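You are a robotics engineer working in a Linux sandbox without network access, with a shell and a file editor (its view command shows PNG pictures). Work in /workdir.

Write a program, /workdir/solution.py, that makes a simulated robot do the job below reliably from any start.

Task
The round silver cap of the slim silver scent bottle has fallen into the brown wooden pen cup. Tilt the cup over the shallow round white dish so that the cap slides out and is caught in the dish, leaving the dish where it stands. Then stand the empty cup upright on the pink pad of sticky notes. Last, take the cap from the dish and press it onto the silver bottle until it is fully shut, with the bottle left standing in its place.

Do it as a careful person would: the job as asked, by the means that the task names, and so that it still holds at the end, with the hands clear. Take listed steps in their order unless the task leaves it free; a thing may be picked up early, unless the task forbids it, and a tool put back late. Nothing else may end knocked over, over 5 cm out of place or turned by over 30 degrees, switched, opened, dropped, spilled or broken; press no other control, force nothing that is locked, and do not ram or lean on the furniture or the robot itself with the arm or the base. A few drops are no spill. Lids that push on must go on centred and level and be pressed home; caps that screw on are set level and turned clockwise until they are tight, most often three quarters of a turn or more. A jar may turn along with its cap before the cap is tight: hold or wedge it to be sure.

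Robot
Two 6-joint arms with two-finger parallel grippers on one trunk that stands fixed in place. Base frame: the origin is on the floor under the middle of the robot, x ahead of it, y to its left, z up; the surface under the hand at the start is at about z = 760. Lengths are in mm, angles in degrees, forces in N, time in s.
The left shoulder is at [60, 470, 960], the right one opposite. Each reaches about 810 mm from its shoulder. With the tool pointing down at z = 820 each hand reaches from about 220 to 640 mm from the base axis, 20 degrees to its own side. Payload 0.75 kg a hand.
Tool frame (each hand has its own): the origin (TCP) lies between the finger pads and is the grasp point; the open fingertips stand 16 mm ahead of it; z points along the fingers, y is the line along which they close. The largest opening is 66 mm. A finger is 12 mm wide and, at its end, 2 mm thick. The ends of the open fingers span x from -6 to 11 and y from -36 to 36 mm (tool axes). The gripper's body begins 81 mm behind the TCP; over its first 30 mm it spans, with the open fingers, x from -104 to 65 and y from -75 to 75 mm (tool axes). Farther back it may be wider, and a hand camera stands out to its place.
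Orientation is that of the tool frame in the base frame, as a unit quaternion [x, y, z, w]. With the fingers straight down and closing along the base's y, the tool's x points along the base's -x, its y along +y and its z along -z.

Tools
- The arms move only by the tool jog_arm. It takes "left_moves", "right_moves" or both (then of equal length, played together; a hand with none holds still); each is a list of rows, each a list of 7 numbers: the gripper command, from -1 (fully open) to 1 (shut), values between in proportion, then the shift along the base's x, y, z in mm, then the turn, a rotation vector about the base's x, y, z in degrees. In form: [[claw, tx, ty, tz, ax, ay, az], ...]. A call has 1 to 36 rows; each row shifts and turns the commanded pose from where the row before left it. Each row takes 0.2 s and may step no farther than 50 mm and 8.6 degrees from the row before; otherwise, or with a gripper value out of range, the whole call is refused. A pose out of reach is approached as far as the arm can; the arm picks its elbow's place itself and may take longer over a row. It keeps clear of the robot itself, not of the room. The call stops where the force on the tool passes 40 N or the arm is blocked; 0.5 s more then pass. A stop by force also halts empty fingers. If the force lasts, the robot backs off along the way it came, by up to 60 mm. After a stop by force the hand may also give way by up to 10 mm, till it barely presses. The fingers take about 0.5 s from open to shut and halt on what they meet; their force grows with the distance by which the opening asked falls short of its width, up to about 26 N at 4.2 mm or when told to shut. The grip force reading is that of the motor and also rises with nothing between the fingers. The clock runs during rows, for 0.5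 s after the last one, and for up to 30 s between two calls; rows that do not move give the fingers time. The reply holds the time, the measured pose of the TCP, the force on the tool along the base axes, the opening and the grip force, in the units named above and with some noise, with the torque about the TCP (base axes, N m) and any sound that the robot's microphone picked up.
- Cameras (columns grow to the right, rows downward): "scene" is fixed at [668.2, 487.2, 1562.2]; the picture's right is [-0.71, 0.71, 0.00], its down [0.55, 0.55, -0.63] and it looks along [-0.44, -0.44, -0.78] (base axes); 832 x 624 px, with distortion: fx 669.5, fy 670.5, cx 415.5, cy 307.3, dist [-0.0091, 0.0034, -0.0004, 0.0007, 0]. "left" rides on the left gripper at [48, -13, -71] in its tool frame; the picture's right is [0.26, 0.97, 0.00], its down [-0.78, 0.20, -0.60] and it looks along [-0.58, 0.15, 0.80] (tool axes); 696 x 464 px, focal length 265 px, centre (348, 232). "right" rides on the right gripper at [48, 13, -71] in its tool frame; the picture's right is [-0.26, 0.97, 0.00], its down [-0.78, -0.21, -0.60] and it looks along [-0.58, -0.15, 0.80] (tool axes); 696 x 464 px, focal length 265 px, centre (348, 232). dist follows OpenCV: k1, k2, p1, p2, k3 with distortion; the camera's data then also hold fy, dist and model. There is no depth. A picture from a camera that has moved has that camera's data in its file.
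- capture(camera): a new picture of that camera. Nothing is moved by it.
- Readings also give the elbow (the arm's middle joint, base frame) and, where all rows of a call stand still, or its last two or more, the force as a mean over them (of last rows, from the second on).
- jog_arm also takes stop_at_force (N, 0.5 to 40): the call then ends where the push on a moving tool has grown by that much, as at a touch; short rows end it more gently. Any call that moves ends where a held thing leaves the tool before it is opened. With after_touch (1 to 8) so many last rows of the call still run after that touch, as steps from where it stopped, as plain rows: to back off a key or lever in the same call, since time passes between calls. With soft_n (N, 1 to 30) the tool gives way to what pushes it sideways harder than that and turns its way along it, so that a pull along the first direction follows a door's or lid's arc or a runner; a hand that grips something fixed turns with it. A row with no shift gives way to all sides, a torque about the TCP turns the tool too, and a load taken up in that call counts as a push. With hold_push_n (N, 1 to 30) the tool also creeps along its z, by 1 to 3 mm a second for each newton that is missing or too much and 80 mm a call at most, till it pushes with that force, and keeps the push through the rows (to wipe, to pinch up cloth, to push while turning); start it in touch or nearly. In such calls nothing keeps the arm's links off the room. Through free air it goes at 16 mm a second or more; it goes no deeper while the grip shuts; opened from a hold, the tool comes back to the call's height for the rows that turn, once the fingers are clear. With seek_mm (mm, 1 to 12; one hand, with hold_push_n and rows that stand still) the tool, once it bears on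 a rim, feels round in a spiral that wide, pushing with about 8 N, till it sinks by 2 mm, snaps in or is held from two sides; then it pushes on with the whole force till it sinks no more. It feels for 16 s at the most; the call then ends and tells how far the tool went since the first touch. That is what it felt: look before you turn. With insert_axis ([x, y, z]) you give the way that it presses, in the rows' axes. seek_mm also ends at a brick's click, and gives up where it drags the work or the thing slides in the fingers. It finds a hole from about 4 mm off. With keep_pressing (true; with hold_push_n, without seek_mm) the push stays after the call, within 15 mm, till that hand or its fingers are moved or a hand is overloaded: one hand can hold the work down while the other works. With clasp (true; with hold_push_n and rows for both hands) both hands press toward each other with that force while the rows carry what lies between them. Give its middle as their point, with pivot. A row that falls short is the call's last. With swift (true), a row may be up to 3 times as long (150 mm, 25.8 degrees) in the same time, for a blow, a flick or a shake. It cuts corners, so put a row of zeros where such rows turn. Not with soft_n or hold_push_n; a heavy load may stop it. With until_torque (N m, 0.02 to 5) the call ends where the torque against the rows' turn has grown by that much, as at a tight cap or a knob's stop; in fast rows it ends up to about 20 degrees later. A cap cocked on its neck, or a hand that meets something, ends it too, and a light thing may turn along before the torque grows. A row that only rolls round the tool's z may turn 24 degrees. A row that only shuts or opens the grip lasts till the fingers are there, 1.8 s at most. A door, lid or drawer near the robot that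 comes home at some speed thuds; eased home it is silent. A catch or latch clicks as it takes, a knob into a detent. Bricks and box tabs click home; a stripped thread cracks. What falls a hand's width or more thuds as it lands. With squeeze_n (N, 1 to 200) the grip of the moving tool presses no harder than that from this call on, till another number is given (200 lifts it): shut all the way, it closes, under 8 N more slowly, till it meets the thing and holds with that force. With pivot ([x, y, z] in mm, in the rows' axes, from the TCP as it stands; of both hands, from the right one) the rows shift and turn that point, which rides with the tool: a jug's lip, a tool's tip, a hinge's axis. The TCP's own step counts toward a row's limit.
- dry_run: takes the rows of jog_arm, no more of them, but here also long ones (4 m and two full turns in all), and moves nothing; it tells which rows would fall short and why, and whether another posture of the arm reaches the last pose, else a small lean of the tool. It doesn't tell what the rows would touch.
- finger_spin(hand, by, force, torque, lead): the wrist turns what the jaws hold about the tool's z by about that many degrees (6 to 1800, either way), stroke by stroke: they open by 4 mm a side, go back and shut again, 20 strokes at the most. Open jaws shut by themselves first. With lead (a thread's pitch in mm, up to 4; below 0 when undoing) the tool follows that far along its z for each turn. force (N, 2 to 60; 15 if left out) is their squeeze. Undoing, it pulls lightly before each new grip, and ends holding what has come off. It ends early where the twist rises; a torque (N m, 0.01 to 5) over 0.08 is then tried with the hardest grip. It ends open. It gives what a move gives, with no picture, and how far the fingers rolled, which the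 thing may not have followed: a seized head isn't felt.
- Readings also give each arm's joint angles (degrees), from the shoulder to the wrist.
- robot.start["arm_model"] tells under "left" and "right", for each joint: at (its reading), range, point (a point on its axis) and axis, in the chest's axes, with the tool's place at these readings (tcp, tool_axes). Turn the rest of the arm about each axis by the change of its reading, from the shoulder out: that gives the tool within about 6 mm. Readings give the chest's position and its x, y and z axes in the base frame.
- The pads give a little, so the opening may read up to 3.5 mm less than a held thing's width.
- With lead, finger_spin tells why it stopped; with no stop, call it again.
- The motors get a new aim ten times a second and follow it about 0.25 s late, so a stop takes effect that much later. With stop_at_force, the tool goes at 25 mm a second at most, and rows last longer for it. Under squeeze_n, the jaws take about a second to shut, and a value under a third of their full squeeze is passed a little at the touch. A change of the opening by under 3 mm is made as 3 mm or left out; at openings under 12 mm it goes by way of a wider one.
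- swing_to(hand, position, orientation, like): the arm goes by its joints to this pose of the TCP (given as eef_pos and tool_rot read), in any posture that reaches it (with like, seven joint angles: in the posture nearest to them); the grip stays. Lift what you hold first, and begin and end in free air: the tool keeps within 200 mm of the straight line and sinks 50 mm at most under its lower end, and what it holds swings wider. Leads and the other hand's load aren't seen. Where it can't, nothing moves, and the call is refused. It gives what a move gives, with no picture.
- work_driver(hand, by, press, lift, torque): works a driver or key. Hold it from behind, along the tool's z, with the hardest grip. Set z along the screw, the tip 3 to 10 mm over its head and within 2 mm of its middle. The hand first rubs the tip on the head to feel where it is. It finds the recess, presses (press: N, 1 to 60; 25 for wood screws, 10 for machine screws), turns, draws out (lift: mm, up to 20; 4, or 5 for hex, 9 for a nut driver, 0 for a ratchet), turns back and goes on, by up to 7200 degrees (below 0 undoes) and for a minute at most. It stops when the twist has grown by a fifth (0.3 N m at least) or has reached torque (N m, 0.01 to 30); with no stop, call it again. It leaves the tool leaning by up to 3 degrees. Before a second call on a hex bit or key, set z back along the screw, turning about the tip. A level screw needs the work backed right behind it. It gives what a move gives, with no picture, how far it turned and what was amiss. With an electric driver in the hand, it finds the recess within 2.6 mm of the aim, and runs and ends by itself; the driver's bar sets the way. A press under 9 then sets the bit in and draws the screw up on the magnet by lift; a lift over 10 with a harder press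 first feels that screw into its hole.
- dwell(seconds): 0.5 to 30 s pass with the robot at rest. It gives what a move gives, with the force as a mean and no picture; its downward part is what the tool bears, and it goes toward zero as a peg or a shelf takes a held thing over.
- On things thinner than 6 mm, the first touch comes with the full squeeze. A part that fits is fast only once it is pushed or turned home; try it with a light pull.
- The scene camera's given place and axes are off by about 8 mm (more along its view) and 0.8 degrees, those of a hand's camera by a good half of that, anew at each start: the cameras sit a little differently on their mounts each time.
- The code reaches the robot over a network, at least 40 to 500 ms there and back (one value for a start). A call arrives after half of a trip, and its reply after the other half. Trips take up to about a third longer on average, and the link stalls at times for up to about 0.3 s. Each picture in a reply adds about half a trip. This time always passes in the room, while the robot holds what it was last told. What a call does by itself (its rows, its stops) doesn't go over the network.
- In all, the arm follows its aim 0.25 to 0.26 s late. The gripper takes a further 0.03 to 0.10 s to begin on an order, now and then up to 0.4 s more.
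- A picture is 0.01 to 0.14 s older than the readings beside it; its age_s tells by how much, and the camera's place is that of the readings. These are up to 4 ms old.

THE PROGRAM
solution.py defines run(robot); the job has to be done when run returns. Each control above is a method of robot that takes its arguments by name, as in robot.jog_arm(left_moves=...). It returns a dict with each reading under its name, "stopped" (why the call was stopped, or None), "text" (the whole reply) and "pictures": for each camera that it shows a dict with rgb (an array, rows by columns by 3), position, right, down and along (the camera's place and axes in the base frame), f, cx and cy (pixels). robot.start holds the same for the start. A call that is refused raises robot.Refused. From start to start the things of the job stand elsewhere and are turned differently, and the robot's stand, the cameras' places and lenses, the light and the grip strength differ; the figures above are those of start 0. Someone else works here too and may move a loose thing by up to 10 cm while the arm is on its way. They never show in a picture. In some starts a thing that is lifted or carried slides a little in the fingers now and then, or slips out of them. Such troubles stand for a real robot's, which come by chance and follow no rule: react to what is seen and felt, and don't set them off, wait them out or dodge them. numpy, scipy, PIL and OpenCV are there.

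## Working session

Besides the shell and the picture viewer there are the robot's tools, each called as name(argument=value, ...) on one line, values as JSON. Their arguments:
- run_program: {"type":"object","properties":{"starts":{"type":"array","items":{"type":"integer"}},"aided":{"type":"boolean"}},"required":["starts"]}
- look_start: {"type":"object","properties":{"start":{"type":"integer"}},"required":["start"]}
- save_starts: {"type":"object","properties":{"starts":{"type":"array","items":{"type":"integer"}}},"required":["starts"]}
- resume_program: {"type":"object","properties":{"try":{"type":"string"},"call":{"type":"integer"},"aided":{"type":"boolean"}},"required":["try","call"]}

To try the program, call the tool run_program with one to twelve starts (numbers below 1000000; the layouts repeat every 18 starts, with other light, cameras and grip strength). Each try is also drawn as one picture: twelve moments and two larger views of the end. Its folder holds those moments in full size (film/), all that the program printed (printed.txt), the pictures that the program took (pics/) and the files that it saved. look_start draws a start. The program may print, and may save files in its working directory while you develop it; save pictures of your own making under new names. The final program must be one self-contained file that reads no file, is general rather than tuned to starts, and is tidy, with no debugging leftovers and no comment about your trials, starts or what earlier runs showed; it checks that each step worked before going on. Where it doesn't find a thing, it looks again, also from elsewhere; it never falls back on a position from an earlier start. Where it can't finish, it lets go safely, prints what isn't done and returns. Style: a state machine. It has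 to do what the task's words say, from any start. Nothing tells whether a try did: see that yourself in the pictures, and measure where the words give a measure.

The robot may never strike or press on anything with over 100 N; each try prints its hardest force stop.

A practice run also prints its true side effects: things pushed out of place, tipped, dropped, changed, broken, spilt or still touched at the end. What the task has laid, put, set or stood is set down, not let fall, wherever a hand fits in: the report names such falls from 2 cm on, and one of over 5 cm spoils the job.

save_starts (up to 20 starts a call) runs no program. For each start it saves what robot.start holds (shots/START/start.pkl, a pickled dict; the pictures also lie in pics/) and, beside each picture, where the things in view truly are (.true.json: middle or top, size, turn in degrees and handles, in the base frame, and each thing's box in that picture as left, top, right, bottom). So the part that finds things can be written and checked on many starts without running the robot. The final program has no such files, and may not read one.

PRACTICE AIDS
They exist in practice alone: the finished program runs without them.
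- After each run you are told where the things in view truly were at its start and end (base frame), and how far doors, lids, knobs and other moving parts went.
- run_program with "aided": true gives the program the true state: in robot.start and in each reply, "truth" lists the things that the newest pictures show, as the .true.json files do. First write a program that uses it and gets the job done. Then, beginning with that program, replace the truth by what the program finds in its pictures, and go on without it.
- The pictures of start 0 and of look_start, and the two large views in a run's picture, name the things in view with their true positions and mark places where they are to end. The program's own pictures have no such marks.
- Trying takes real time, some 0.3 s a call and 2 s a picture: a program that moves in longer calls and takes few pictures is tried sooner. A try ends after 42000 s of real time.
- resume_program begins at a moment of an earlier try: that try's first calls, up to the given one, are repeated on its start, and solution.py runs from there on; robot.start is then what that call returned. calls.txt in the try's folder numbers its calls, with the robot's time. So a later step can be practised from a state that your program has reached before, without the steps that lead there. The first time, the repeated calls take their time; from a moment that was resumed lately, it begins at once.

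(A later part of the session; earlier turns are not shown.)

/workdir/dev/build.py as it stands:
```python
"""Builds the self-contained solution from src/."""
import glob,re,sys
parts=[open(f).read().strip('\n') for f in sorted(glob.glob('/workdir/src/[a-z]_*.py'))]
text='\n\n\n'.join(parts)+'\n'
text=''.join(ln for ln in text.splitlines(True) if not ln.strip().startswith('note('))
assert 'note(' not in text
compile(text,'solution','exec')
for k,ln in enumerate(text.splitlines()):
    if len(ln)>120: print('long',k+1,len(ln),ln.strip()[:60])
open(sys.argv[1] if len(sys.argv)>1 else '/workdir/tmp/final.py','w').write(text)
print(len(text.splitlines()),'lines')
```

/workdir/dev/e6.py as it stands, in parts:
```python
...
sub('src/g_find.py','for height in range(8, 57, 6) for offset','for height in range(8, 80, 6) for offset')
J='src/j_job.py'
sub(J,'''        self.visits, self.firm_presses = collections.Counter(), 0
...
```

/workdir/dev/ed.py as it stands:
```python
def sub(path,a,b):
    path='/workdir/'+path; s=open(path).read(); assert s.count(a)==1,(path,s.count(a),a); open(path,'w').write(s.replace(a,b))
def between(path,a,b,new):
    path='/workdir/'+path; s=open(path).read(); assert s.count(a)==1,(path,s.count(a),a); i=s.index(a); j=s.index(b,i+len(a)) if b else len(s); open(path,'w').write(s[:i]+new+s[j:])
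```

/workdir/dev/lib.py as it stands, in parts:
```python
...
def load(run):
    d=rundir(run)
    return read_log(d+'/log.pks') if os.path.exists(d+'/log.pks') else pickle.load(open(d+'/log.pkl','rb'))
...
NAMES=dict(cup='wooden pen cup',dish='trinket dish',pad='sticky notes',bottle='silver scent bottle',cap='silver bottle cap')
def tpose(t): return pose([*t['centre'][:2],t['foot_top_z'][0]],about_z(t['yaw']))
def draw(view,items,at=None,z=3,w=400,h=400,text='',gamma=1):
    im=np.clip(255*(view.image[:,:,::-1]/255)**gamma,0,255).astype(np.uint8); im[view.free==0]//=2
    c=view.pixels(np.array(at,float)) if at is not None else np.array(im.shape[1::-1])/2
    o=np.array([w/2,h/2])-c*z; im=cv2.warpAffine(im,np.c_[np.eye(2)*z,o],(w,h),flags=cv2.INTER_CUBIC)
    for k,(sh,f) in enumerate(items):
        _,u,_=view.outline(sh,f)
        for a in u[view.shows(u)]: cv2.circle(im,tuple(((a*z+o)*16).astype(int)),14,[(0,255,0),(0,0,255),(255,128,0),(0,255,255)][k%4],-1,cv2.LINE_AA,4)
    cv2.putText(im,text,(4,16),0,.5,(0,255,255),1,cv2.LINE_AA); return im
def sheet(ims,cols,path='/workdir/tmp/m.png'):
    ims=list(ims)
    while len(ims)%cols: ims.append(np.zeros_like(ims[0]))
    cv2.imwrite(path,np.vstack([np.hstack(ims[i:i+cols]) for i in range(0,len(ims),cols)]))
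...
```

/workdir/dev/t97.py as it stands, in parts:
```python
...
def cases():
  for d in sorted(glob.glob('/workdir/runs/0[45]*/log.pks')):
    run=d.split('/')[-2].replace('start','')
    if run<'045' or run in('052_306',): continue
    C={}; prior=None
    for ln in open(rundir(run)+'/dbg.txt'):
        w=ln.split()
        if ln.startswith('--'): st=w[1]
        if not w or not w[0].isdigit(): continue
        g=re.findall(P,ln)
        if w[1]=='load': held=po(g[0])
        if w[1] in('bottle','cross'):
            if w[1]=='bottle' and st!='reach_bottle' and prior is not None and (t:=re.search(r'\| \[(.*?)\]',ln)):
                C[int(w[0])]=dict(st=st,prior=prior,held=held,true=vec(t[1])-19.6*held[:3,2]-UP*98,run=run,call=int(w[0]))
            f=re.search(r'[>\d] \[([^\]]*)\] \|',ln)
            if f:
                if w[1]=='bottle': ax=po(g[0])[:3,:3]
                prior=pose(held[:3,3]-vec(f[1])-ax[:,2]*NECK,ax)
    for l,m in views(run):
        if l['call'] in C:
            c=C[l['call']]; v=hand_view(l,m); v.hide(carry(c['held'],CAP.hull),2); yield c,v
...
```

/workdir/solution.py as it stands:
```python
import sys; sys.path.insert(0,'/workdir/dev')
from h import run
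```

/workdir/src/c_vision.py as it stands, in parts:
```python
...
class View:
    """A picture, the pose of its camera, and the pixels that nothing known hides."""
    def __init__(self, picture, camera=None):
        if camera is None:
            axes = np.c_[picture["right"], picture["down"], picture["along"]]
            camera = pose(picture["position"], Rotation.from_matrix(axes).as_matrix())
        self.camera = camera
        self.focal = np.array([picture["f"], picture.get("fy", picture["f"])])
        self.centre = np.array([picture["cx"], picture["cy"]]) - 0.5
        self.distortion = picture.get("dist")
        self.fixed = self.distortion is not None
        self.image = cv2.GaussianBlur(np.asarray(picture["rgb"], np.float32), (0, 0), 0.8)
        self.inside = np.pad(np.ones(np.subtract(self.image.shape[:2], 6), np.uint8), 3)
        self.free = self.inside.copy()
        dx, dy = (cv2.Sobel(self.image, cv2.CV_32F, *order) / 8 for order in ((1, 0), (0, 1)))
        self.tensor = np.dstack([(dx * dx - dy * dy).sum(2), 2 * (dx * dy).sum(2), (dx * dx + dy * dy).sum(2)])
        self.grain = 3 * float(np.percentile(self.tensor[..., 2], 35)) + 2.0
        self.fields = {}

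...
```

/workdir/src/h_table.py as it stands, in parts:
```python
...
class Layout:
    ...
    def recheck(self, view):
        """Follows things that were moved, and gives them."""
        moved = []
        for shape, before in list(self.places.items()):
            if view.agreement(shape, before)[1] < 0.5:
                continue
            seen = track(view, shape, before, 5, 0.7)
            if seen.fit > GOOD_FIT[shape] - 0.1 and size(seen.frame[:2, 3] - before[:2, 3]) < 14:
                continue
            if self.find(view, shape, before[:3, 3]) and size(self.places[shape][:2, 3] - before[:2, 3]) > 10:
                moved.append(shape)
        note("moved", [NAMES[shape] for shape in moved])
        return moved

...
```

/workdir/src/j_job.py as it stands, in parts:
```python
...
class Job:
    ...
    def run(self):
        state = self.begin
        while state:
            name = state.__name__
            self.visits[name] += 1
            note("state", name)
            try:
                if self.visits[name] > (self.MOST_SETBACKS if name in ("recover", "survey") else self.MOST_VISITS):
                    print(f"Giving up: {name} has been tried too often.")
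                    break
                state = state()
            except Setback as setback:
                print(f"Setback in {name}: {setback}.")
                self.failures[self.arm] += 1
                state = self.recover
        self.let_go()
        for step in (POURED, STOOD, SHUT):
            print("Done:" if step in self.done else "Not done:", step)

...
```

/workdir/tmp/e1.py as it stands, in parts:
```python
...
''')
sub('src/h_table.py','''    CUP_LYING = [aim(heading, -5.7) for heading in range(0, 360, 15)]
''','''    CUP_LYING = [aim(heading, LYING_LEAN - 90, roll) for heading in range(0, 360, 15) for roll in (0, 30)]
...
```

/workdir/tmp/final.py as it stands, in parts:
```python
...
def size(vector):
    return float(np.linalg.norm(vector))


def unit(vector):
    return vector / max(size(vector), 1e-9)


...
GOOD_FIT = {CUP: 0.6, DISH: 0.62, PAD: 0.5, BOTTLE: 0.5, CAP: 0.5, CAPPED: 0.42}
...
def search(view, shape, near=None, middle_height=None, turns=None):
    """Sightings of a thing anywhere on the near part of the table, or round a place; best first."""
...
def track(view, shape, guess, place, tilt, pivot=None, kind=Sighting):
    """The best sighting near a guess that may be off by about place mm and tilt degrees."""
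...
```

run_program(starts=[312,313,314,315,316,317,318,319,320,321,322,323], aided=true)

```text
start 312: the program ran to its end; ended at 328 s after 194 calls; force stops 0; side effects: none; picture: runs/054_start312/film.png
truly, at the start (base frame, mm): wooden pen cup middle [398.0, 193.0, 812.0], turned -29.0 degrees; trinket dish middle [425.0, 26.0, 772.0], turned 64.0 degrees; sticky notes middle [454.0, 423.0, 765.0], turned -52.0 degrees; silver scent bottle middle [404.0, -135.0, 819.0], turned -45.0 degrees; silver bottle cap middle [398.0, 193.0, 787.0], turned -29.0 degrees
truly, at the end (base frame, mm): wooden pen cup middle [453.0, 423.0, 822.0], turned 82.0 degrees; trinket dish middle [425.0, 25.0, 772.0], turned 63.0 degrees; sticky notes middle [454.0, 423.0, 765.0], turned -52.0 degrees; silver scent bottle middle [402.0, -133.0, 819.0], turned -47.0 degrees; silver bottle cap middle [402.0, -133.0, 886.0], turned -67.0 degrees
truly, parts that move: dial turns from 0 (shut) to 355 (open) degrees: 0 at the start, 0 to 0 on the way, 0 at the end; kettle switch turns from 0 (shut) to 14 (open) degrees: 0 at the start, 0 to 0 on the way, 0 at the end; kettle lid turns from 0 (shut) to 82 (open) degrees: -0 at the start, -0 to -0 on the way, -0 at the end
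+++

start 313: the program ran to its end; ended at 553 s after 238 calls; force stops 0; side effects: none; picture: runs/054_start313/film.png
truly, at the start (base frame, mm): wooden pen cup middle [330.0, 295.0, 812.0], turned 45.0 degrees; trinket dish middle [375.0, 143.0, 772.0], turned -117.0 degrees; sticky notes middle [361.0, 501.0, 765.0], turned 121.0 degrees; silver scent bottle middle [456.0, -53.0, 819.0], turned 171.0 degrees; silver bottle cap middle [330.0, 295.0, 787.0], turned 45.0 degrees; teaspoon middle [490.0, -220.0, 767.0], turned -78.0 degrees; mug middle [595.0, -180.0, 807.0], turned -80.0 degrees; mobile phone middle [525.0, 575.0, 765.0], turned 76.0 degrees; mug middle [665.0, -80.0, 807.0], turned -125.0 degrees
truly, at the end (base frame, mm): wooden pen cup middle [361.0, 500.0, 822.0], turned -111.0 degrees; trinket dish middle [375.0, 143.0, 772.0], turned -117.0 degrees; sticky notes middle [361.0, 501.0, 765.0], turned 121.0 degrees; silver scent bottle middle [454.0, -50.0, 819.0], turned 174.0 degrees; sponge middle [540.0, -510.0, 776.0]; mobile phone middle [525.0, 575.0, 765.0], turned 76.0 degrees
truly, parts that move: kitchen scale tare button slides from 0 (shut) to 2 (open) mm: -0 at the start, -0 to -0 on the way, -0 at the end; dial turns from 0 (shut) to 355 (open) degrees: 0 at the start, 0 to 0 on the way, 0 at the end; kettle lid turns from 0 (shut) to 82 (open) degrees: -0 at the start, -0 to -0 on the way, -0 at the end; kettle switch turns from 0 (shut) to 14 (open) degrees: 0 at the start, 0 to 0 on the way, 0 at the end
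+++

start 314: the program ran to its end; ended at 381 s after 180 calls; force stops 0; side effects: none; picture: runs/054_start314/film.png
truly, at the start (base frame, mm): wooden pen cup middle [608.0, 241.0, 812.0], turned 174.0 degrees; trinket dish middle [498.0, 70.0, 772.0], turned -82.0 degrees; sticky notes middle [496.0, 363.0, 765.0], turned -142.0 degrees; silver scent bottle middle [436.0, -60.0, 819.0], turned -161.0 degrees; mobile phone middle [675.0, 525.0, 765.0], turned 76.0 degrees
truly, at the end (base frame, mm): wooden pen cup middle [501.0, 364.0, 822.0], turned -178.0 degrees; trinket dish middle [499.0, 70.0, 772.0], turned -83.0 degrees; sticky notes middle [496.0, 363.0, 765.0], turned -142.0 degrees; silver scent bottle middle [436.0, -59.0, 819.0], turned -161.0 degrees
truly, parts that move: dial turns from 0 (shut) to 355 (open) degrees: 0 at the start, 0 to 0 on the way, 0 at the end
+++

start 315: the program ran to its end; ended at 339 s after 154 calls; force stops 0; side effects: none; picture: runs/054_start315/film.png
truly, at the start (base frame, mm): wooden pen cup middle [355.0, 146.0, 812.0], turned -105.0 degrees; trinket dish middle [361.0, -25.0, 772.0], turned -16.0 degrees; sticky notes middle [424.0, 334.0, 765.0], turned -124.0 degrees; silver scent bottle middle [476.0, -137.0, 819.0], turned -52.0 degrees; silver bottle cap middle [355.0, 146.0, 787.0], turned -105.0 degrees
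truly, at the end (base frame, mm): wooden pen cup middle [421.0, 338.0, 822.0], turned 8.0 degrees; trinket dish middle [361.0, -25.0, 772.0], turned -16.0 degrees; sticky notes middle [424.0, 334.0, 765.0], turned -124.0 degrees; silver scent bottle middle [476.0, -137.0, 819.0], turned -52.0 degrees
truly, parts that move: dial turns from 0 (shut) to 355 (open) degrees: 0 at the start, 0 to 0 on the way, 0 at the end; kettle switch turns from 0 (shut) to 14 (open) degrees: 0 at the start, 0 to 0 on the way, 0 at the end
+++

start 316: the program ran to its end; ended at 355 s after 169 calls; force stops 0; side effects: none; picture: runs/054_start316/film.png
truly, at the start (base frame, mm): wooden pen cup middle [403.0, 294.0, 812.0], turned 66.0 degrees; trinket dish middle [530.0, 246.0, 772.0], turned 164.0 degrees; sticky notes middle [445.0, 408.0, 765.0], turned -157.0 degrees; silver scent bottle middle [510.0, 53.0, 819.0], turned 51.0 degrees
truly, at the end (base frame, mm): wooden pen cup middle [443.0, 410.0, 822.0], turned 35.0 degrees; trinket dish middle [530.0, 246.0, 772.0], turned 165.0 degrees; sticky notes middle [445.0, 408.0, 765.0], turned -157.0 degrees; silver scent bottle middle [508.0, 50.0, 819.0], turned 55.0 degrees
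truly, parts that move: dial turns from 0 (shut) to 355 (open) degrees: 0 at the start, 0 to 0 on the way, 0 at the end; kettle switch turns from 0 (shut) to 14 (open) degrees: 0 at the start, 0 to 0 on the way, 0 at the end
+++

start 317: the program ran to its end; ended at 320 s after 159 calls; force stops 0; side effects: none; picture: runs/054_start317/film.png
truly, at the start (base frame, mm): wooden pen cup middle [415.0, 67.0, 812.0], turned 141.0 degrees; trinket dish middle [431.0, -117.0, 772.0], turned -87.0 degrees; sticky notes middle [544.0, 11.0, 765.0], turned -156.0 degrees; silver scent bottle middle [429.0, -221.0, 819.0], turned -70.0 degrees; silver bottle cap middle [415.0, 67.0, 787.0], turned 141.0 degrees; mobile phone middle [625.0, 275.0, 765.0], turned 76.0 degrees; mug middle [695.0, -480.0, 807.0], turned -80.0 degrees; teaspoon middle [590.0, -520.0, 767.0], turned -78.0 degrees
truly, at the end (base frame, mm): wooden pen cup middle [545.0, 12.0, 822.0], turned 139.0 degrees; trinket dish middle [431.0, -117.0, 772.0], turned -86.0 degrees; sticky notes middle [544.0, 11.0, 765.0], turned -156.0 degrees; silver scent bottle middle [429.0, -221.0, 819.0], turned -70.0 degrees; silver bottle cap middle [429.0, -221.0, 886.0], turned -94.0 degrees
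truly, parts that move: kettle switch turns from 0 (shut) to 14 (open) degrees: 0 at the start, 0 to 0 on the way, 0 at the end; kettle lid turns from 0 (shut) to 82 (open) degrees: -0 at the start, -0 to -0 on the way, -0 at the end
+++

start 318: the program ran to its end; ended at 405 s after 205 calls; force stops 0; side effects: none; picture: runs/054_start318/film.png
truly, at the start (base frame, mm): wooden pen cup middle [433.0, 176.0, 812.0], turned 36.0 degrees; trinket dish middle [447.0, 10.0, 772.0], turned -36.0 degrees; sticky notes middle [460.0, 312.0, 765.0], turned -97.0 degrees; silver scent bottle middle [464.0, -138.0, 819.0], turned 41.0 degrees; mug middle [645.0, -330.0, 807.0], turned -80.0 degrees; teaspoon middle [540.0, -370.0, 767.0], turned -78.0 degrees
truly, at the end (base frame, mm): wooden pen cup middle [462.0, 314.0, 822.0], turned 112.0 degrees; trinket dish middle [447.0, 10.0, 772.0], turned -36.0 degrees; sticky notes middle [460.0, 312.0, 765.0], turned -97.0 degrees; silver scent bottle middle [464.0, -138.0, 819.0], turned 40.0 degrees
truly, parts that move: dial turns from 0 (shut) to 355 (open) degrees: 0 at the start, 0 to 0 on the way, 0 at the end; kettle lid turns from 0 (shut) to 82 (open) degrees: -0 at the start, -0 to -0 on the way, -0 at the end; kettle switch turns from 0 (shut) to 14 (open) degrees: 0 at the start, 0 to 0 on the way, 0 at the end
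+++

start 319: the program ran to its end; ended at 408 s after 202 calls; force stops 0; side effects: none; picture: runs/054_start319/film.png
truly, at the start (base frame, mm): wooden pen cup middle [418.0, 260.0, 812.0], turned 153.0 degrees; trinket dish middle [347.0, 86.0, 772.0], turned 92.0 degrees; sticky notes middle [411.0, 409.0, 765.0], turned 82.0 degrees; silver scent bottle middle [457.0, -38.0, 819.0], turned -30.0 degrees; silver bottle cap middle [418.0, 260.0, 787.0], turned 153.0 degrees; mug middle [595.0, -230.0, 807.0], turned -80.0 degrees
truly, at the end (base frame, mm): wooden pen cup middle [413.0, 408.0, 822.0], turned -172.0 degrees; trinket dish middle [347.0, 86.0, 772.0], turned 91.0 degrees; sticky notes middle [411.0, 409.0, 765.0], turned 82.0 degrees; silver scent bottle middle [460.0, -35.0, 819.0], turned -31.0 degrees; sponge middle [540.0, -560.0, 776.0]; teaspoon middle [490.0, -270.0, 767.0], turned -78.0 degrees
truly, parts that move: dial turns from 0 (shut) to 355 (open) degrees: 0 at the start, 0 to 0 on the way, 0 at the end; kitchen scale tare button slides from 0 (shut) to 2 (open) mm: -0 at the start, -0 to -0 on the way, -0 at the end; spray bottle trigger turns from 0 (shut) to 20 (open) degrees: -0 at the start, -0 to -0 on the way, -0 at the end; kettle switch turns from 0 (shut) to 14 (open) degrees: 0 at the start, 0 to 0 on the way, 0 at the end; kettle lid turns from 0 (shut) to 82 (open) degrees: -0 at the start, -0 to -0 on the way, -0 at the end
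+++

start 320: the program ran to its end; ended at 440 s after 216 calls; force stops 0; side effects: none; picture: runs/054_start320/film.png
truly, at the start (base frame, mm): wooden pen cup middle [487.0, 248.0, 812.0], turned 91.0 degrees; trinket dish middle [471.0, 95.0, 772.0], turned 117.0 degrees; sticky notes middle [380.0, 324.0, 765.0], turned 115.0 degrees; silver scent bottle middle [424.0, -116.0, 819.0], turned -115.0 degrees; silver bottle cap middle [487.0, 248.0, 787.0], turned 91.0 degrees; mug middle [645.0, -230.0, 807.0], turned -80.0 degrees; teaspoon middle [540.0, -270.0, 767.0], turned -78.0 degrees; mug middle [715.0, -130.0, 807.0], turned -125.0 degrees
truly, at the end (base frame, mm): wooden pen cup middle [387.0, 315.0, 822.0], turned 48.0 degrees; trinket dish middle [470.0, 95.0, 772.0], turned 117.0 degrees; sticky notes middle [380.0, 324.0, 765.0], turned 115.0 degrees; silver scent bottle middle [424.0, -116.0, 819.0], turned -115.0 degrees; silver bottle cap middle [424.0, -116.0, 886.0], turned -17.0 degrees
truly, parts that move: iron heat dial turns from 0 (shut) to 270 (open) degrees: 0 at the start, 0 to 0 on the way, 0 at the end; dial turns from 0 (shut) to 355 (open) degrees: 0 at the start, 0 to 0 on the way, 0 at the end; kettle switch turns from 0 (shut) to 14 (open) degrees: 0 at the start, 0 to 0 on the way, 0 at the end
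+++

start 321: the program ran to its end; ended at 387 s after 201 calls; force stops 0; side effects: none; picture: runs/054_start321/film.png
truly, at the start (base frame, mm): wooden pen cup middle [443.0, 166.0, 812.0], turned 102.0 degrees; trinket dish middle [468.0, 6.0, 772.0], turned -1.0 degrees; sticky notes middle [396.0, 339.0, 765.0], turned -74.0 degrees; silver scent bottle middle [404.0, -95.0, 819.0], turned 124.0 degrees; mobile phone middle [575.0, 425.0, 765.0], turned 76.0 degrees; power bank middle [565.0, 525.0, 771.0], turned 108.0 degrees; grey lead plug middle [691.0, 388.0, 763.0], turned 113.0 degrees
truly, at the end (base frame, mm): wooden pen cup middle [401.0, 338.0, 822.0], turned -155.0 degrees; trinket dish middle [468.0, 6.0, 772.0], turned -1.0 degrees; sticky notes middle [396.0, 339.0, 765.0], turned -74.0 degrees; silver scent bottle middle [403.0, -94.0, 819.0], turned 123.0 degrees; teaspoon middle [540.0, -370.0, 767.0], turned -78.0 degrees
truly, parts that move: kettle switch turns from 0 (shut) to 14 (open) degrees: 0 at the start, 0 to 0 on the way, 0 at the end; dial turns from 0 (shut) to 355 (open) degrees: 0 at the start, 0 to 0 on the way, 0 at the end; kettle lid turns from 0 (shut) to 82 (open) degrees: -0 at the start, -0 to -0 on the way, -0 at the end; spray bottle trigger turns from 0 (shut) to 20 (open) degrees: -0 at the start, -0 to -0 on the way, -0 at the end; desk fan vanes turns from 0 (shut) to 180 (open) degrees: 0 at the start, 0 to 0 on the way, 0 at the end
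+++

start 322: the program ran to its end; ended at 475 s after 213 calls; force stops 0; side effects: none; picture: runs/054_start322/film.png
truly, at the start (base frame, mm): wooden pen cup middle [341.0, 176.0, 812.0], turned -26.0 degrees; trinket dish middle [355.0, 47.0, 772.0], turned -10.0 degrees; sticky notes middle [302.0, 380.0, 765.0], turned 169.0 degrees; silver scent bottle middle [420.0, -135.0, 819.0], turned 121.0 degrees; silver bottle cap middle [341.0, 176.0, 787.0], turned -26.0 degrees; mobile phone middle [525.0, 475.0, 765.0], turned 76.0 degrees; creased handkerchief middle [668.0, 147.0, 777.0], its own corners [[526.0, 285.0, 778.0], [528.0, 26.0, 780.0], [793.0, 20.0, 777.0], [791.0, 279.0, 781.0]], 100% lying open; table ironing board middle [665.0, 150.0, 768.0], turned -90.0 degrees
truly, at the end (base frame, mm): wooden pen cup middle [303.0, 371.0, 822.0], turned -39.0 degrees; trinket dish middle [355.0, 46.0, 772.0], turned -10.0 degrees; sticky notes middle [302.0, 380.0, 765.0], turned 169.0 degrees; silver scent bottle middle [420.0, -135.0, 819.0], turned 121.0 degrees; silver bottle cap middle [420.0, -135.0, 886.0], turned 89.0 degrees; teaspoon middle [490.0, -320.0, 767.0], turned -78.0 degrees
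truly, parts that move: dial turns from 0 (shut) to 355 (open) degrees: 0 at the start, 0 to 0 on the way, 0 at the end; kettle switch turns from 0 (shut) to 14 (open) degrees: 0 at the start, 0 to 0 on the way, 0 at the end; iron heat dial turns from 0 (shut) to 270 (open) degrees: 0 at the start, 0 to 0 on the way, 0 at the end; kettle lid turns from 0 (shut) to 82 (open) degrees: -0 at the start, -0 to -0 on the way, -0 at the end
+++

start 323: the program ran to its end; ended at 638 s after 289 calls; force stops 0; side effects: none; picture: runs/054_start323/film.png
truly, at the start (base frame, mm): wooden pen cup middle [397.0, 133.0, 812.0], turned -86.0 degrees; trinket dish middle [472.0, -9.0, 772.0], turned -107.0 degrees; sticky notes middle [457.0, 238.0, 765.0], turned -90.0 degrees; silver scent bottle middle [420.0, -122.0, 819.0], turned 131.0 degrees; silver bottle cap middle [397.0, 133.0, 787.0], turned -86.0 degrees; mug middle [645.0, -330.0, 807.0], turned -80.0 degrees; teaspoon middle [540.0, -370.0, 767.0], turned -78.0 degrees
truly, at the end (base frame, mm): wooden pen cup middle [466.0, 234.0, 822.0], turned -34.0 degrees; trinket dish middle [472.0, -9.0, 772.0], turned -107.0 degrees; sticky notes middle [457.0, 238.0, 765.0], turned -90.0 degrees; silver scent bottle middle [419.0, -122.0, 819.0], turned 130.0 degrees; silver bottle cap middle [419.0, -122.0, 886.0], turned -53.0 degrees; teaspoon middle [540.0, -370.0, 767.0], turned -78.0 degrees
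truly, parts that move: dial turns from 0 (shut) to 355 (open) degrees: 0 at the start, 0 to 0 on the way, 0 at the end; kettle switch turns from 0 (shut) to 14 (open) degrees: 0 at the start, 0 to 0 on the way, 0 at the end; kettle lid turns from 0 (shut) to 82 (open) degrees: -0 at the start, -0 to -0 on the way, -0 at the end; spray bottle trigger turns from 0 (shut) to 20 (open) degrees: -0 at the start, -0 to -0 on the way, -0 at the end; desk fan vanes turns from 0 (shut) to 180 (open) degrees: 0 at the start, 0 to 0 on the way, 0 at the end
Setback in take_cup: the cup is not where it was. +++
```

```bash
cd /workdir/dev; cat > sq.py <<'E'
"""One line per try: state visits that exceed one, snap, final cap height, weakest figures."""
import re,sys,glob,collections
for d in sorted(glob.glob(f'/workdir/runs/{int(sys.argv[1]):03d}_start*')):
    t=open(d+'/dbg.txt').read(); c=collections.Counter(re.findall(r'^-- (\w+)',t,re.M))
    low=lambda k:min(map(float,re.findall(rf'^\d+ {k} <([-\d.]+)',t,re.M)),default=9)
    print(d[-3:],*[f'{k}{v}' for k,v in c.items() if v>1 or k in('lay_cap','put_cap_back','put_cup_down','search_table')],'snap' if 'snap' in t else 'NOSNAP',
      'pur',*re.findall(r'purchase (\S+)',t),'| cap',low('cap'),'bot',low('bottle'),'post',low('post'),'cpd',low('capped'),*re.findall(r"moved (\['.*?\])",t))
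E
python3 sq.py 54; python3 sm.py 54_313 54_323 | cut -c1-1900
```

```text
312 hook_cap2 snap pur 7.77 | cap 0.59 bot 0.7 post 0.56 cpd 0.82
313 reach_cup2 take_cup2 reach_dish3 put_cup_down1 reach_pad2 reach_bottle2 snap pur 6.63 | cap 0.53 bot 0.55 post 0.46 cpd 0.86 ['dish'] ['cup']
314 find_cap2 reach_cap2 take_cap2 reach_bottle2 lay_cap1 snap pur 4.88 6.73 | cap 0.64 bot 0.59 post 0.57 cpd 0.79
315 reach_pad2 snap pur 5.57 | cap 0.43 bot 0.59 post 0.51 cpd 0.8
316 reach_pad2 reach_bottle2 snap pur 6.83 | cap 0.79 bot 0.56 post 0.55 cpd 0.73
317 snap pur 7.01 | cap 0.53 bot 0.61 post 0.59 cpd 0.8
318 find_cap2 reach_cap2 take_cap2 reach_bottle3 lay_cap1 snap pur 5.08 7.22 | cap 0.66 bot 0.74 post 0.52 cpd 0.81
319 reach_pad2 find_cap2 reach_cap2 take_cap2 put_cap_back1 snap pur 1.81 3.37 | cap 0.82 bot 0.46 post 0.65 cpd 0.76
320 find_cap2 reach_cap2 take_cap2 reach_bottle2 lay_cap1 hook_cap2 level_cap2 snap pur 7.02 7.19 | cap 0.74 bot 0.45 post 0.6 cpd 0.85
321 find_cap2 reach_cap2 take_cap2 reach_bottle2 lay_cap1 snap pur 4.77 7.04 | cap 0.52 bot 0.72 post 0.63 cpd 0.79
322 reach_dish2 reach_pad2 find_cap2 reach_cap2 take_cap2 reach_bottle2 lay_cap1 snap pur 8.15 7.18 | cap 0.37 bot 0.56 post 0.52 cpd 0.84
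323 survey2 reach_cup2 take_cup2 find_cap2 reach_cap2 take_cap2 reach_bottle3 lay_cap1 hook_cap3 lift_cap_off2 snap pur 6.76 5.57 | cap 0.43 bot 0.7 post 0.74 cpd 0.82
054_start313: [l e145. s8 p35] TAKE_CUP@12 (cup1.07 load1.16) [l e122. s4 p-10] SLID39/107@31 (load0.88) [l e124. s1 p87] SLID5/4@33 <pped@41> (load0.85) [l e134. s8 p35] TAKE_CUP@49 (cup1.09 load1.13) [l e124. s4 p-10] MOVED['dish'] (load1.09) [l e123. s4 p-10] (load1.13) POUR@76 <thud@84> (load1.19) g0.93 [l e138. s11 p35] SLID8/3@93 (load1.22) [l e138. s11 p38] (load1.28) STAND_CUP@96 <pped@107> (load1.17 pad0.94 stood1.22) FIND_CAP@110 [l e106. s42 p85] (dish0.90 cap0.65) [l e121. s25 p58] (dish0.77 cap0.70) [l e96. s43 p85] (dish0.80 cap0.68) [l e92. s1 p81] TAKE_CAP@124 (cap0.53 load0.59) [l e84. s28 p11] SLID4/9@149 (load0.65 bottle0.59) [l e85. s13 p2] (load0.58 bottle0.56) POST_WATCHER@151 [r e122. s21 p40] (post0.46) (load0.59 bottle0.91 cross0.48) HOOK_CAP@160 (load0.47 bottle0.65 cross0.60) hk-5.8 [ 0. -4. 113.] t16 b1 (load0.60 bottle0.55 cross0.54) [r e75. s46 p70] PRESS_CAP@204 <snap@227> (capped0.86) MOVED['cup']

054_start323: [l e115. s8 p35] TAKE_CUP@12 (cup0.52) !!Setback in take_cup: the cup is not where it was. RECOVER@19 [l e119. s8 p35] TAKE_CUP@30 (cup1.09 load1.13) [l e85. s4 p-11] (load1.08) POUR@46 <thud@57> (load1.04) g0.91 [l e132. s11 p35] (load1.21) STAND_CUP@67 (load1.12 pad0.64 stood1.21) FIND_CAP@76 [l e66. s31 p72] (dish0.77 cap0.78) [l e64. s1 p65] TAKE_CAP@82 (cap0.83 load0.86) LAY_CAP@95 [l e53. s0 p71] <pped@104> <pped@105> <pped@106> (load0.81 dish0.88) FIND_CAP@108 [l e67. s31 p72] (dish0.74 cap0.83) [l e81. s25 p58] (dish0.76 cap0.34) [l e88. s20 p45] (dish0.99 cap0.81) [l e61. s0 p69] TAKE_CAP@120 (cap0.43 load0.73) [l e79. s60 p13] SLID5/7@145 (load0.61 bottle0.75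) [l e78. s64 p21] (load0.56 bottle0.82) POST_WATCHER@147 [r e113. s18 p40] (post0.74) (load0.66 bottle0.76 cross0.50) HOOK_CAP@155 (load0.66 bottle0.75 cross0.57) hk-1.3 [ 4. -4. 116.] t21 b1 (load0.67 bottle0.81 cross0.60) HOOK_CAP@182 (load0.64 bottle0.74 cross0.52) hk10.7 [ 9. -7. 128.] t23 b0 (load0.66 bottle0.89 cross0.58) HOOK_CAP@213 (load0.62 bottle0.77 cross0.59) hk-5.3 [ 4. -3. 112.] t22 b2 (load0.69 bottle0.70 cross0.79) [r e82. s47 p78] PRESS_CAP@254 <snap@275> (capped0.82)
```

```bash
cd /workdir/dev; tail -n 7 ../runs/054_start313/dbg.txt | cut -c1-200; grep "stood" ../runs/054_start313/dbg.txt | cut -c1-200; sed -n 1,32p ../runs/054_start323/dbg.txt | cut -c1-190; grep -A8 -m1 "^-- level_cap" ../runs/054_start320/dbg.txt | cut -c1-170;  grep -B3 "purchase" ../runs/054_start319/dbg.txt | cut -c1-170
```

```text
232 lift [-0.7 -0.6  4.7] [-14.2, -16.5, -2.4] | [  0.   0. 107.] t0 b0
-- finish 233 544.5
235 find cup <0.66/1.00 [353.9 515.9 764. ] h-136 t0> <0.66/1.00 [340.3 529.  759.6] h-7 t1> | 
235 moved ['cup'] | cup [361.0, 500.0, 822.0] t0 dish [375.0, 143.0, 772.0] t0 pad [361.0, 501.0, 765.0] t0 bottle [454.0, -50.0, 819.0] t0 cap [454.0, -50.0, 886.0] t0
Done: tilting the cap out of the cup into the dish
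Done: standing the cup on the pad
Done: pressing the cap home on the bottle
110 stood <1.22/1.00 [344.8 506.2 767. ] h21 t1> <1.15/0.79 [345.3 508.6 755.6] h45 t1> [-2.1 -1.8  1.4] 0.63 | cup [361.0, 500.0, 822.0] t0 pad [361.0, 501.0, 765.0] t0
-- begin 0 0.0
1 mount 1.28 [-0.8 -3.4 -3.4] | 
3 mount 1.41 [-1.6 -1.   1.6] | 
-- survey 4 11.4
7 moved [] | cup [397.0, 133.0, 812.0] t0 dish [472.0, -9.0, 772.0] t0 pad [457.0, 238.0, 765.0] t0 bottle [420.0, -122.0, 819.0] t0 cap [397.0, 133.0, 787.0] t0
7 find cup <1.27/1.00 [408.9 147.  758.4] h-82 t1> <0.43/1.00 [413.9 162.1 760.2] h99 t0> | 
7 find dish <0.94/1.00 [483.6   5.4 756.5] h-27 t1> <0.57/1.00 [502.   24.5 757. ] h-43 t1> | 
7 find pad <1.02/1.00 [467.2 250.9 756.2] h-95 t0> <0.61/0.97 [479.6 251.7 757.6] h-87 t0> | 
7 find bottle <0.75/1.00 [ 434.1 -104.6  759. ] h-47 t0> <0.40/1.00 [436.8 -97.5 757.8] h-30 t1> | 
-- reach_cup 7 11.4
7 plan left [ 25.  34. 115. -85. -45.  39.] spare 8 pitch 35  | 
12 moved [] | cup [397.0, 133.0, 812.0] t0 dish [472.0, -9.0, 772.0] t0 pad [457.0, 238.0, 765.0] t0 bottle [420.0, -122.0, 819.0] t0 cap [397.0, 133.0, 787.0] t0
-- take_cup 12 29.3
13 cup <1.23/1.00 [415.6 138.7 768.7] h41 t4> [ 6.7 -8.3  8.7] [-2.2  2.8  5.1] | cup [397.0, 133.0, 812.0] t0
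15 cup <1.23/1.00 [412.5 138.2 768.2] h48 t4> [-3.1 -0.5 -0.5] [-0.8  0.1 -0.3] | cup [397.0, 133.0, 812.0] t0
17 cup <1.06/0.98 [411.  135.8 767.1] h41 t4> [-1.5 -2.4 -1.1] [0.7 0.5 5.5] | cup [397.0, 130.0, 812.0] t0
19 cup <0.52/0.89 [412.6 135.4 769.5] h22 t3> [ 1.6 -0.3  2.4] [ 2.2  0.7 16. ] | cup [402.0, 122.0, 812.0] t0
Setback in take_cup: the cup is not where it was.
-- recover 19 42.6
-- survey 24 56.6
25 moved [] | cup [403.0, 124.0, 812.0] t0 dish [472.0, -9.0, 772.0] t0 pad [457.0, 238.0, 765.0] t0 bottle [420.0, -122.0, 819.0] t0 cap [397.0, 133.0, 787.0] t0
25 find cup <1.26/1.00 [417.2 127.9 759.5] h-69 t1> <0.64/1.00 [418.2 131.9 757.7] h92 t0> | 
-- reach_cup 25 56.6
25 plan left [ 32.  32. 119. -60. -36.  30.] spare 8 pitch 35  | 
30 moved [] | cup [403.0, 124.0, 812.0] t0 dish [472.0, -9.0, 772.0] t0 pad [457.0, 238.0, 765.0] t0 bottle [420.0, -122.0, 819.0] t0 cap [397.0, 133.0, 787.0] t0
-- take_cup 30 69.7
31 cup <1.19/1.00 [420.1 135.4 765.9] h44 t4> [2.9 7.5 5.9] [-2.3  2.7  5.7] | cup [403.0, 124.0, 812.0] t0
33 cup <1.12/1.00 [418.  134.8 765.6] h54 t4> [-2.1 -0.7 -0.3] [-0.8 -0.3 -0.6] | cup [403.0, 124.0, 812.0] t0
35 cup <1.11/0.94 [416.  133.6 765.2] h49 t4> [-2.  -1.2 -0.4] [0.4 0.2 1. ] | cup [403.0, 124.0, 812.0] t0
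37 cup <1.09/0.77 [413.6 133.1 764.9] h51 t4> [-2.4 -0.5 -0.3] [-0.1 -0.   0.5] | cup [403.0, 124.0, 812.0] t0
43 load <1.13/0.71 [410.4 133.7 782.4] h62 t3> [ 0.6 -0.1  0.3] [ 1.8 -1.   1.9] 56.90 | cup [400.0, 125.0, 831.0] t1
-- reach_dish 43 90.1
-- level_cap 150 331.8
152 level [ -2.2   1.9 -10.2] | [ -1.  -3. 110.] t13 b1
153 level [-1.1  0.1 -8.4] | [ -1.  -3. 112.] t9 b0
154 level [-1.3 -0.4 -7.4] | [ -1.  -3. 114.] t6 b1
155 level [-2.1  0.1 -7.2] | [ -2.  -1. 114.] t2 b1
156 load <0.69/0.74 [ 439.9 -108.7  874.1] h-7 t5> [0.  0.2 0.2] [ 0.  -0.5 -1.2] 23.00 | cap [421.0, -117.0, 893.0] t2
156 bottle <0.45/0.48 [ 433.8 -110.7  762. ] h-15 t5> [-3.   4.5 -4.3] | [ -2.  -1. 114.] t2 b1
157 cross <0.55/0.76 [412.3 -98.3 885. ] h123 t4> <0.54/0.75 [ 420.9 -104.5  773.6] h128 t4> -4.45 [-2.1  0.1 -4.3] | [ -2.  -1. 114.] t2 b1
-- lift_cap_off 157 340.3
74 cap <0.95/1.00 [375.7  40.3 799.5] h145 t120> 1.94 | cap [365.0, 55.0, 788.0] t119
76 cap <0.92/1.00 [375.4  40.1 799.1] h145 t120> 1.94 | cap [365.0, 55.0, 788.0] t119
80 load <0.90/0.78 [377.8  39.3 830.4] h146 t117> [-1.5  0.1  4.3] [-0.  -2.4 -0.1] 23.10 | cap [366.0, 55.0, 823.0] t115
80 purchase 1.81 | 
--
100 cap <0.92/1.00 [376.4  41.6 798.9] h146 t117> 1.90 | cap [365.0, 57.0, 787.0] t117
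103 cap <0.94/1.00 [376.3  41.8 798.4] h146 t118> 1.91 | cap [365.0, 57.0, 787.0] t117
108 load <0.88/0.75 [377.3  40.  831. ] h146 t118> [-1.3  0.1  1.4] [-0.   0.5 -0.5] 23.40 | cap [365.0, 56.0, 822.0] t116
108 purchase 3.37 | 
```

```bash
cd /workdir/dev; grep "find \(pad\|cup\)" ../runs/054_start313/dbg.txt | cut -c1-150; python3 - <<'E'
from lib import *
L=[l for l in load('54_313') if l['cam']=='scene']; ims=[]
for l in (L[1],L[-1]):
    v=View(l['pic']); T={t['name']:t for t in l['truth']}
    c=track(v,CUP,tpose(T[NAMES['cup']]),8,1); p=track(v,PAD,tpose(T[NAMES['pad']]),8,1); print(v.eye,c.fit,c.frame[:3,3],p.fit,p.frame[:3,3])
    ims.append(draw(v,[(CUP,c.frame),(PAD,p.frame)],p.frame[:3,3]+UP*30,2,400,400))
sheet(ims,2)
E
```

```text
7 find cup <1.21/1.00 [337.1 291.5 774.6] h132 t1> <0.87/1.00 [330.7 298.9 765.5] h150 t1> | 
7 find pad <1.08/1.00 [362.2 510.3 765.9] h-52 t1> <0.79/1.00 [364.6 516.7 762.4] h-54 t2> | 
235 find cup <0.66/1.00 [353.9 515.9 764. ] h-136 t0> <0.66/1.00 [340.3 529.  759.6] h-7 t1> | 
[ 854.9 -192.9 1477. ] 1.2717699796375073 [343.29 285.67 783.43] 1.1290318874318415 [368.49 500.54 775.47]
[ 854.9 -192.9 1477. ] 1.262851737512619 [375.26 489.01 796.03] 0.6864797463077983 [370.29 498.04 777.69]
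```

View /workdir/tmp/m.png

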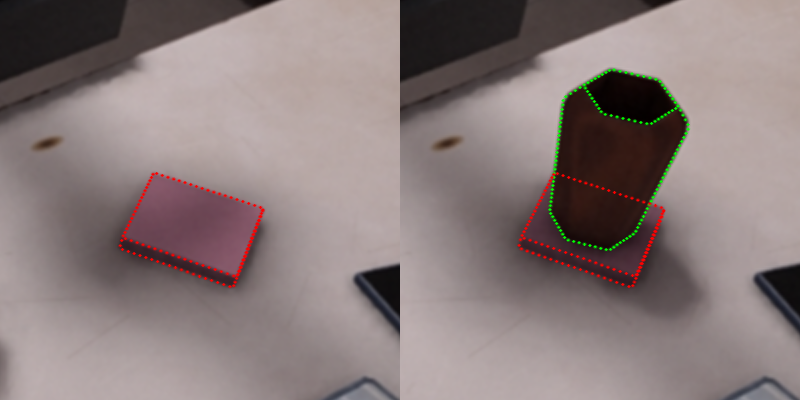

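```bash
cd /workdir/dev; cat > t99.py <<'E'
from lib import *
import re
A=[];B=[]
for d in sorted(glob.glob('/workdir/runs/0[45]*/log.pks')):
    with open(d,'rb') as f:
        while (l:=pickle.load(f))['cam']!='scene': pass
    eye=np.array(l['pic']['position']); T={t['name']:t for t in l['truth'] or []}; t=open(d.replace('log.pks','dbg.txt')).read(); a=[];b=[]
    for k,sh in(('cup',CUP),('dish',DISH),('pad',PAD),('bottle',BOTTLE)):
        m=re.search(rf'find {k} <([\d.]+)/[\d.]+ \[(.*?)\]',t)
        if not m or NAMES[k] not in T or float(m[1])<.55: break
        p=np.array(m[2].split(),float); r=p+sh.middle-eye; q=p+r*(TABLE-p[2])/r[2]
        a.append(p[:2]-T[NAMES[k]]['centre'][:2]); b.append(q[:2]-T[NAMES[k]]['centre'][:2])
    else: A.append(a);B.append(b)
for n,x in(('drop',np.array(A)),('slide',np.array(B))):
    print(n,len(x),'abs',np.percentile(np.linalg.norm(x,axis=2),[50,90,100]).round(1),'rel',np.percentile(np.linalg.norm(x[:,1:]-x[:,:1],axis=2),[50,90,100]).round(1))
E
python3 t99.py
```

```text
drop 63 abs [13.5 24.2 40.3] rel [ 2.9  8.1 24.7]
slide 63 abs [14.2 25.3 44.9] rel [ 2.8  6.6 39.4]
```

```bash
cd /workdir/dev; python3 - <<'E'
from ed import *
H='src/h_table.py'; J='src/j_job.py'
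sub(H,'''            if seen.fit > GOOD_FIT[shape] - 0.1 and size(seen.frame[:2, 3] - before[:2, 3]) < 14:
''','''            across_sight = np.cross((seen.frame - before)[:3, 3], unit(before[:3, 3] - view.eye))
            if seen.fit > GOOD_FIT[shape] - 0.1 and size(across_sight) < 13:
''')
sub(J,'''            except Setback as setback:
''','''            except (Setback, np.linalg.LinAlgError, cv2.error) as setback:
''')
E
python3 build.py; cd ..; python3 -m pyflakes tmp/final.py 2>/dev/null; python3 - <<'E'
import ast,re,collections
s=open('/workdir/tmp/final.py').read(); t=ast.parse(s)
words=collections.Counter(re.findall(r'\w+',s))
names=[n.name for n in ast.walk(t) if isinstance(n,(ast.FunctionDef,ast.ClassDef))]+[n.id for n in ast.walk(t) if isinstance(n,ast.Name) and isinstance(n.ctx,ast.Store)]+[n.attr for n in ast.walk(t) if isinstance(n,ast.Attribute) and isinstance(n.ctx,ast.Store)]
print('unused',[n for n in set(names) if words[n]<2]); print('note' , re.findall(r'.*\bnote\(.*',s), 'open(' in s)
E
cp tmp/final.py solution.py; rm -rf old/src12; cp -r src old/src12; wc -l solution.py
```

```text
2340 lines
unused ['__getitem__']
note [] False
2340 solution.py
```

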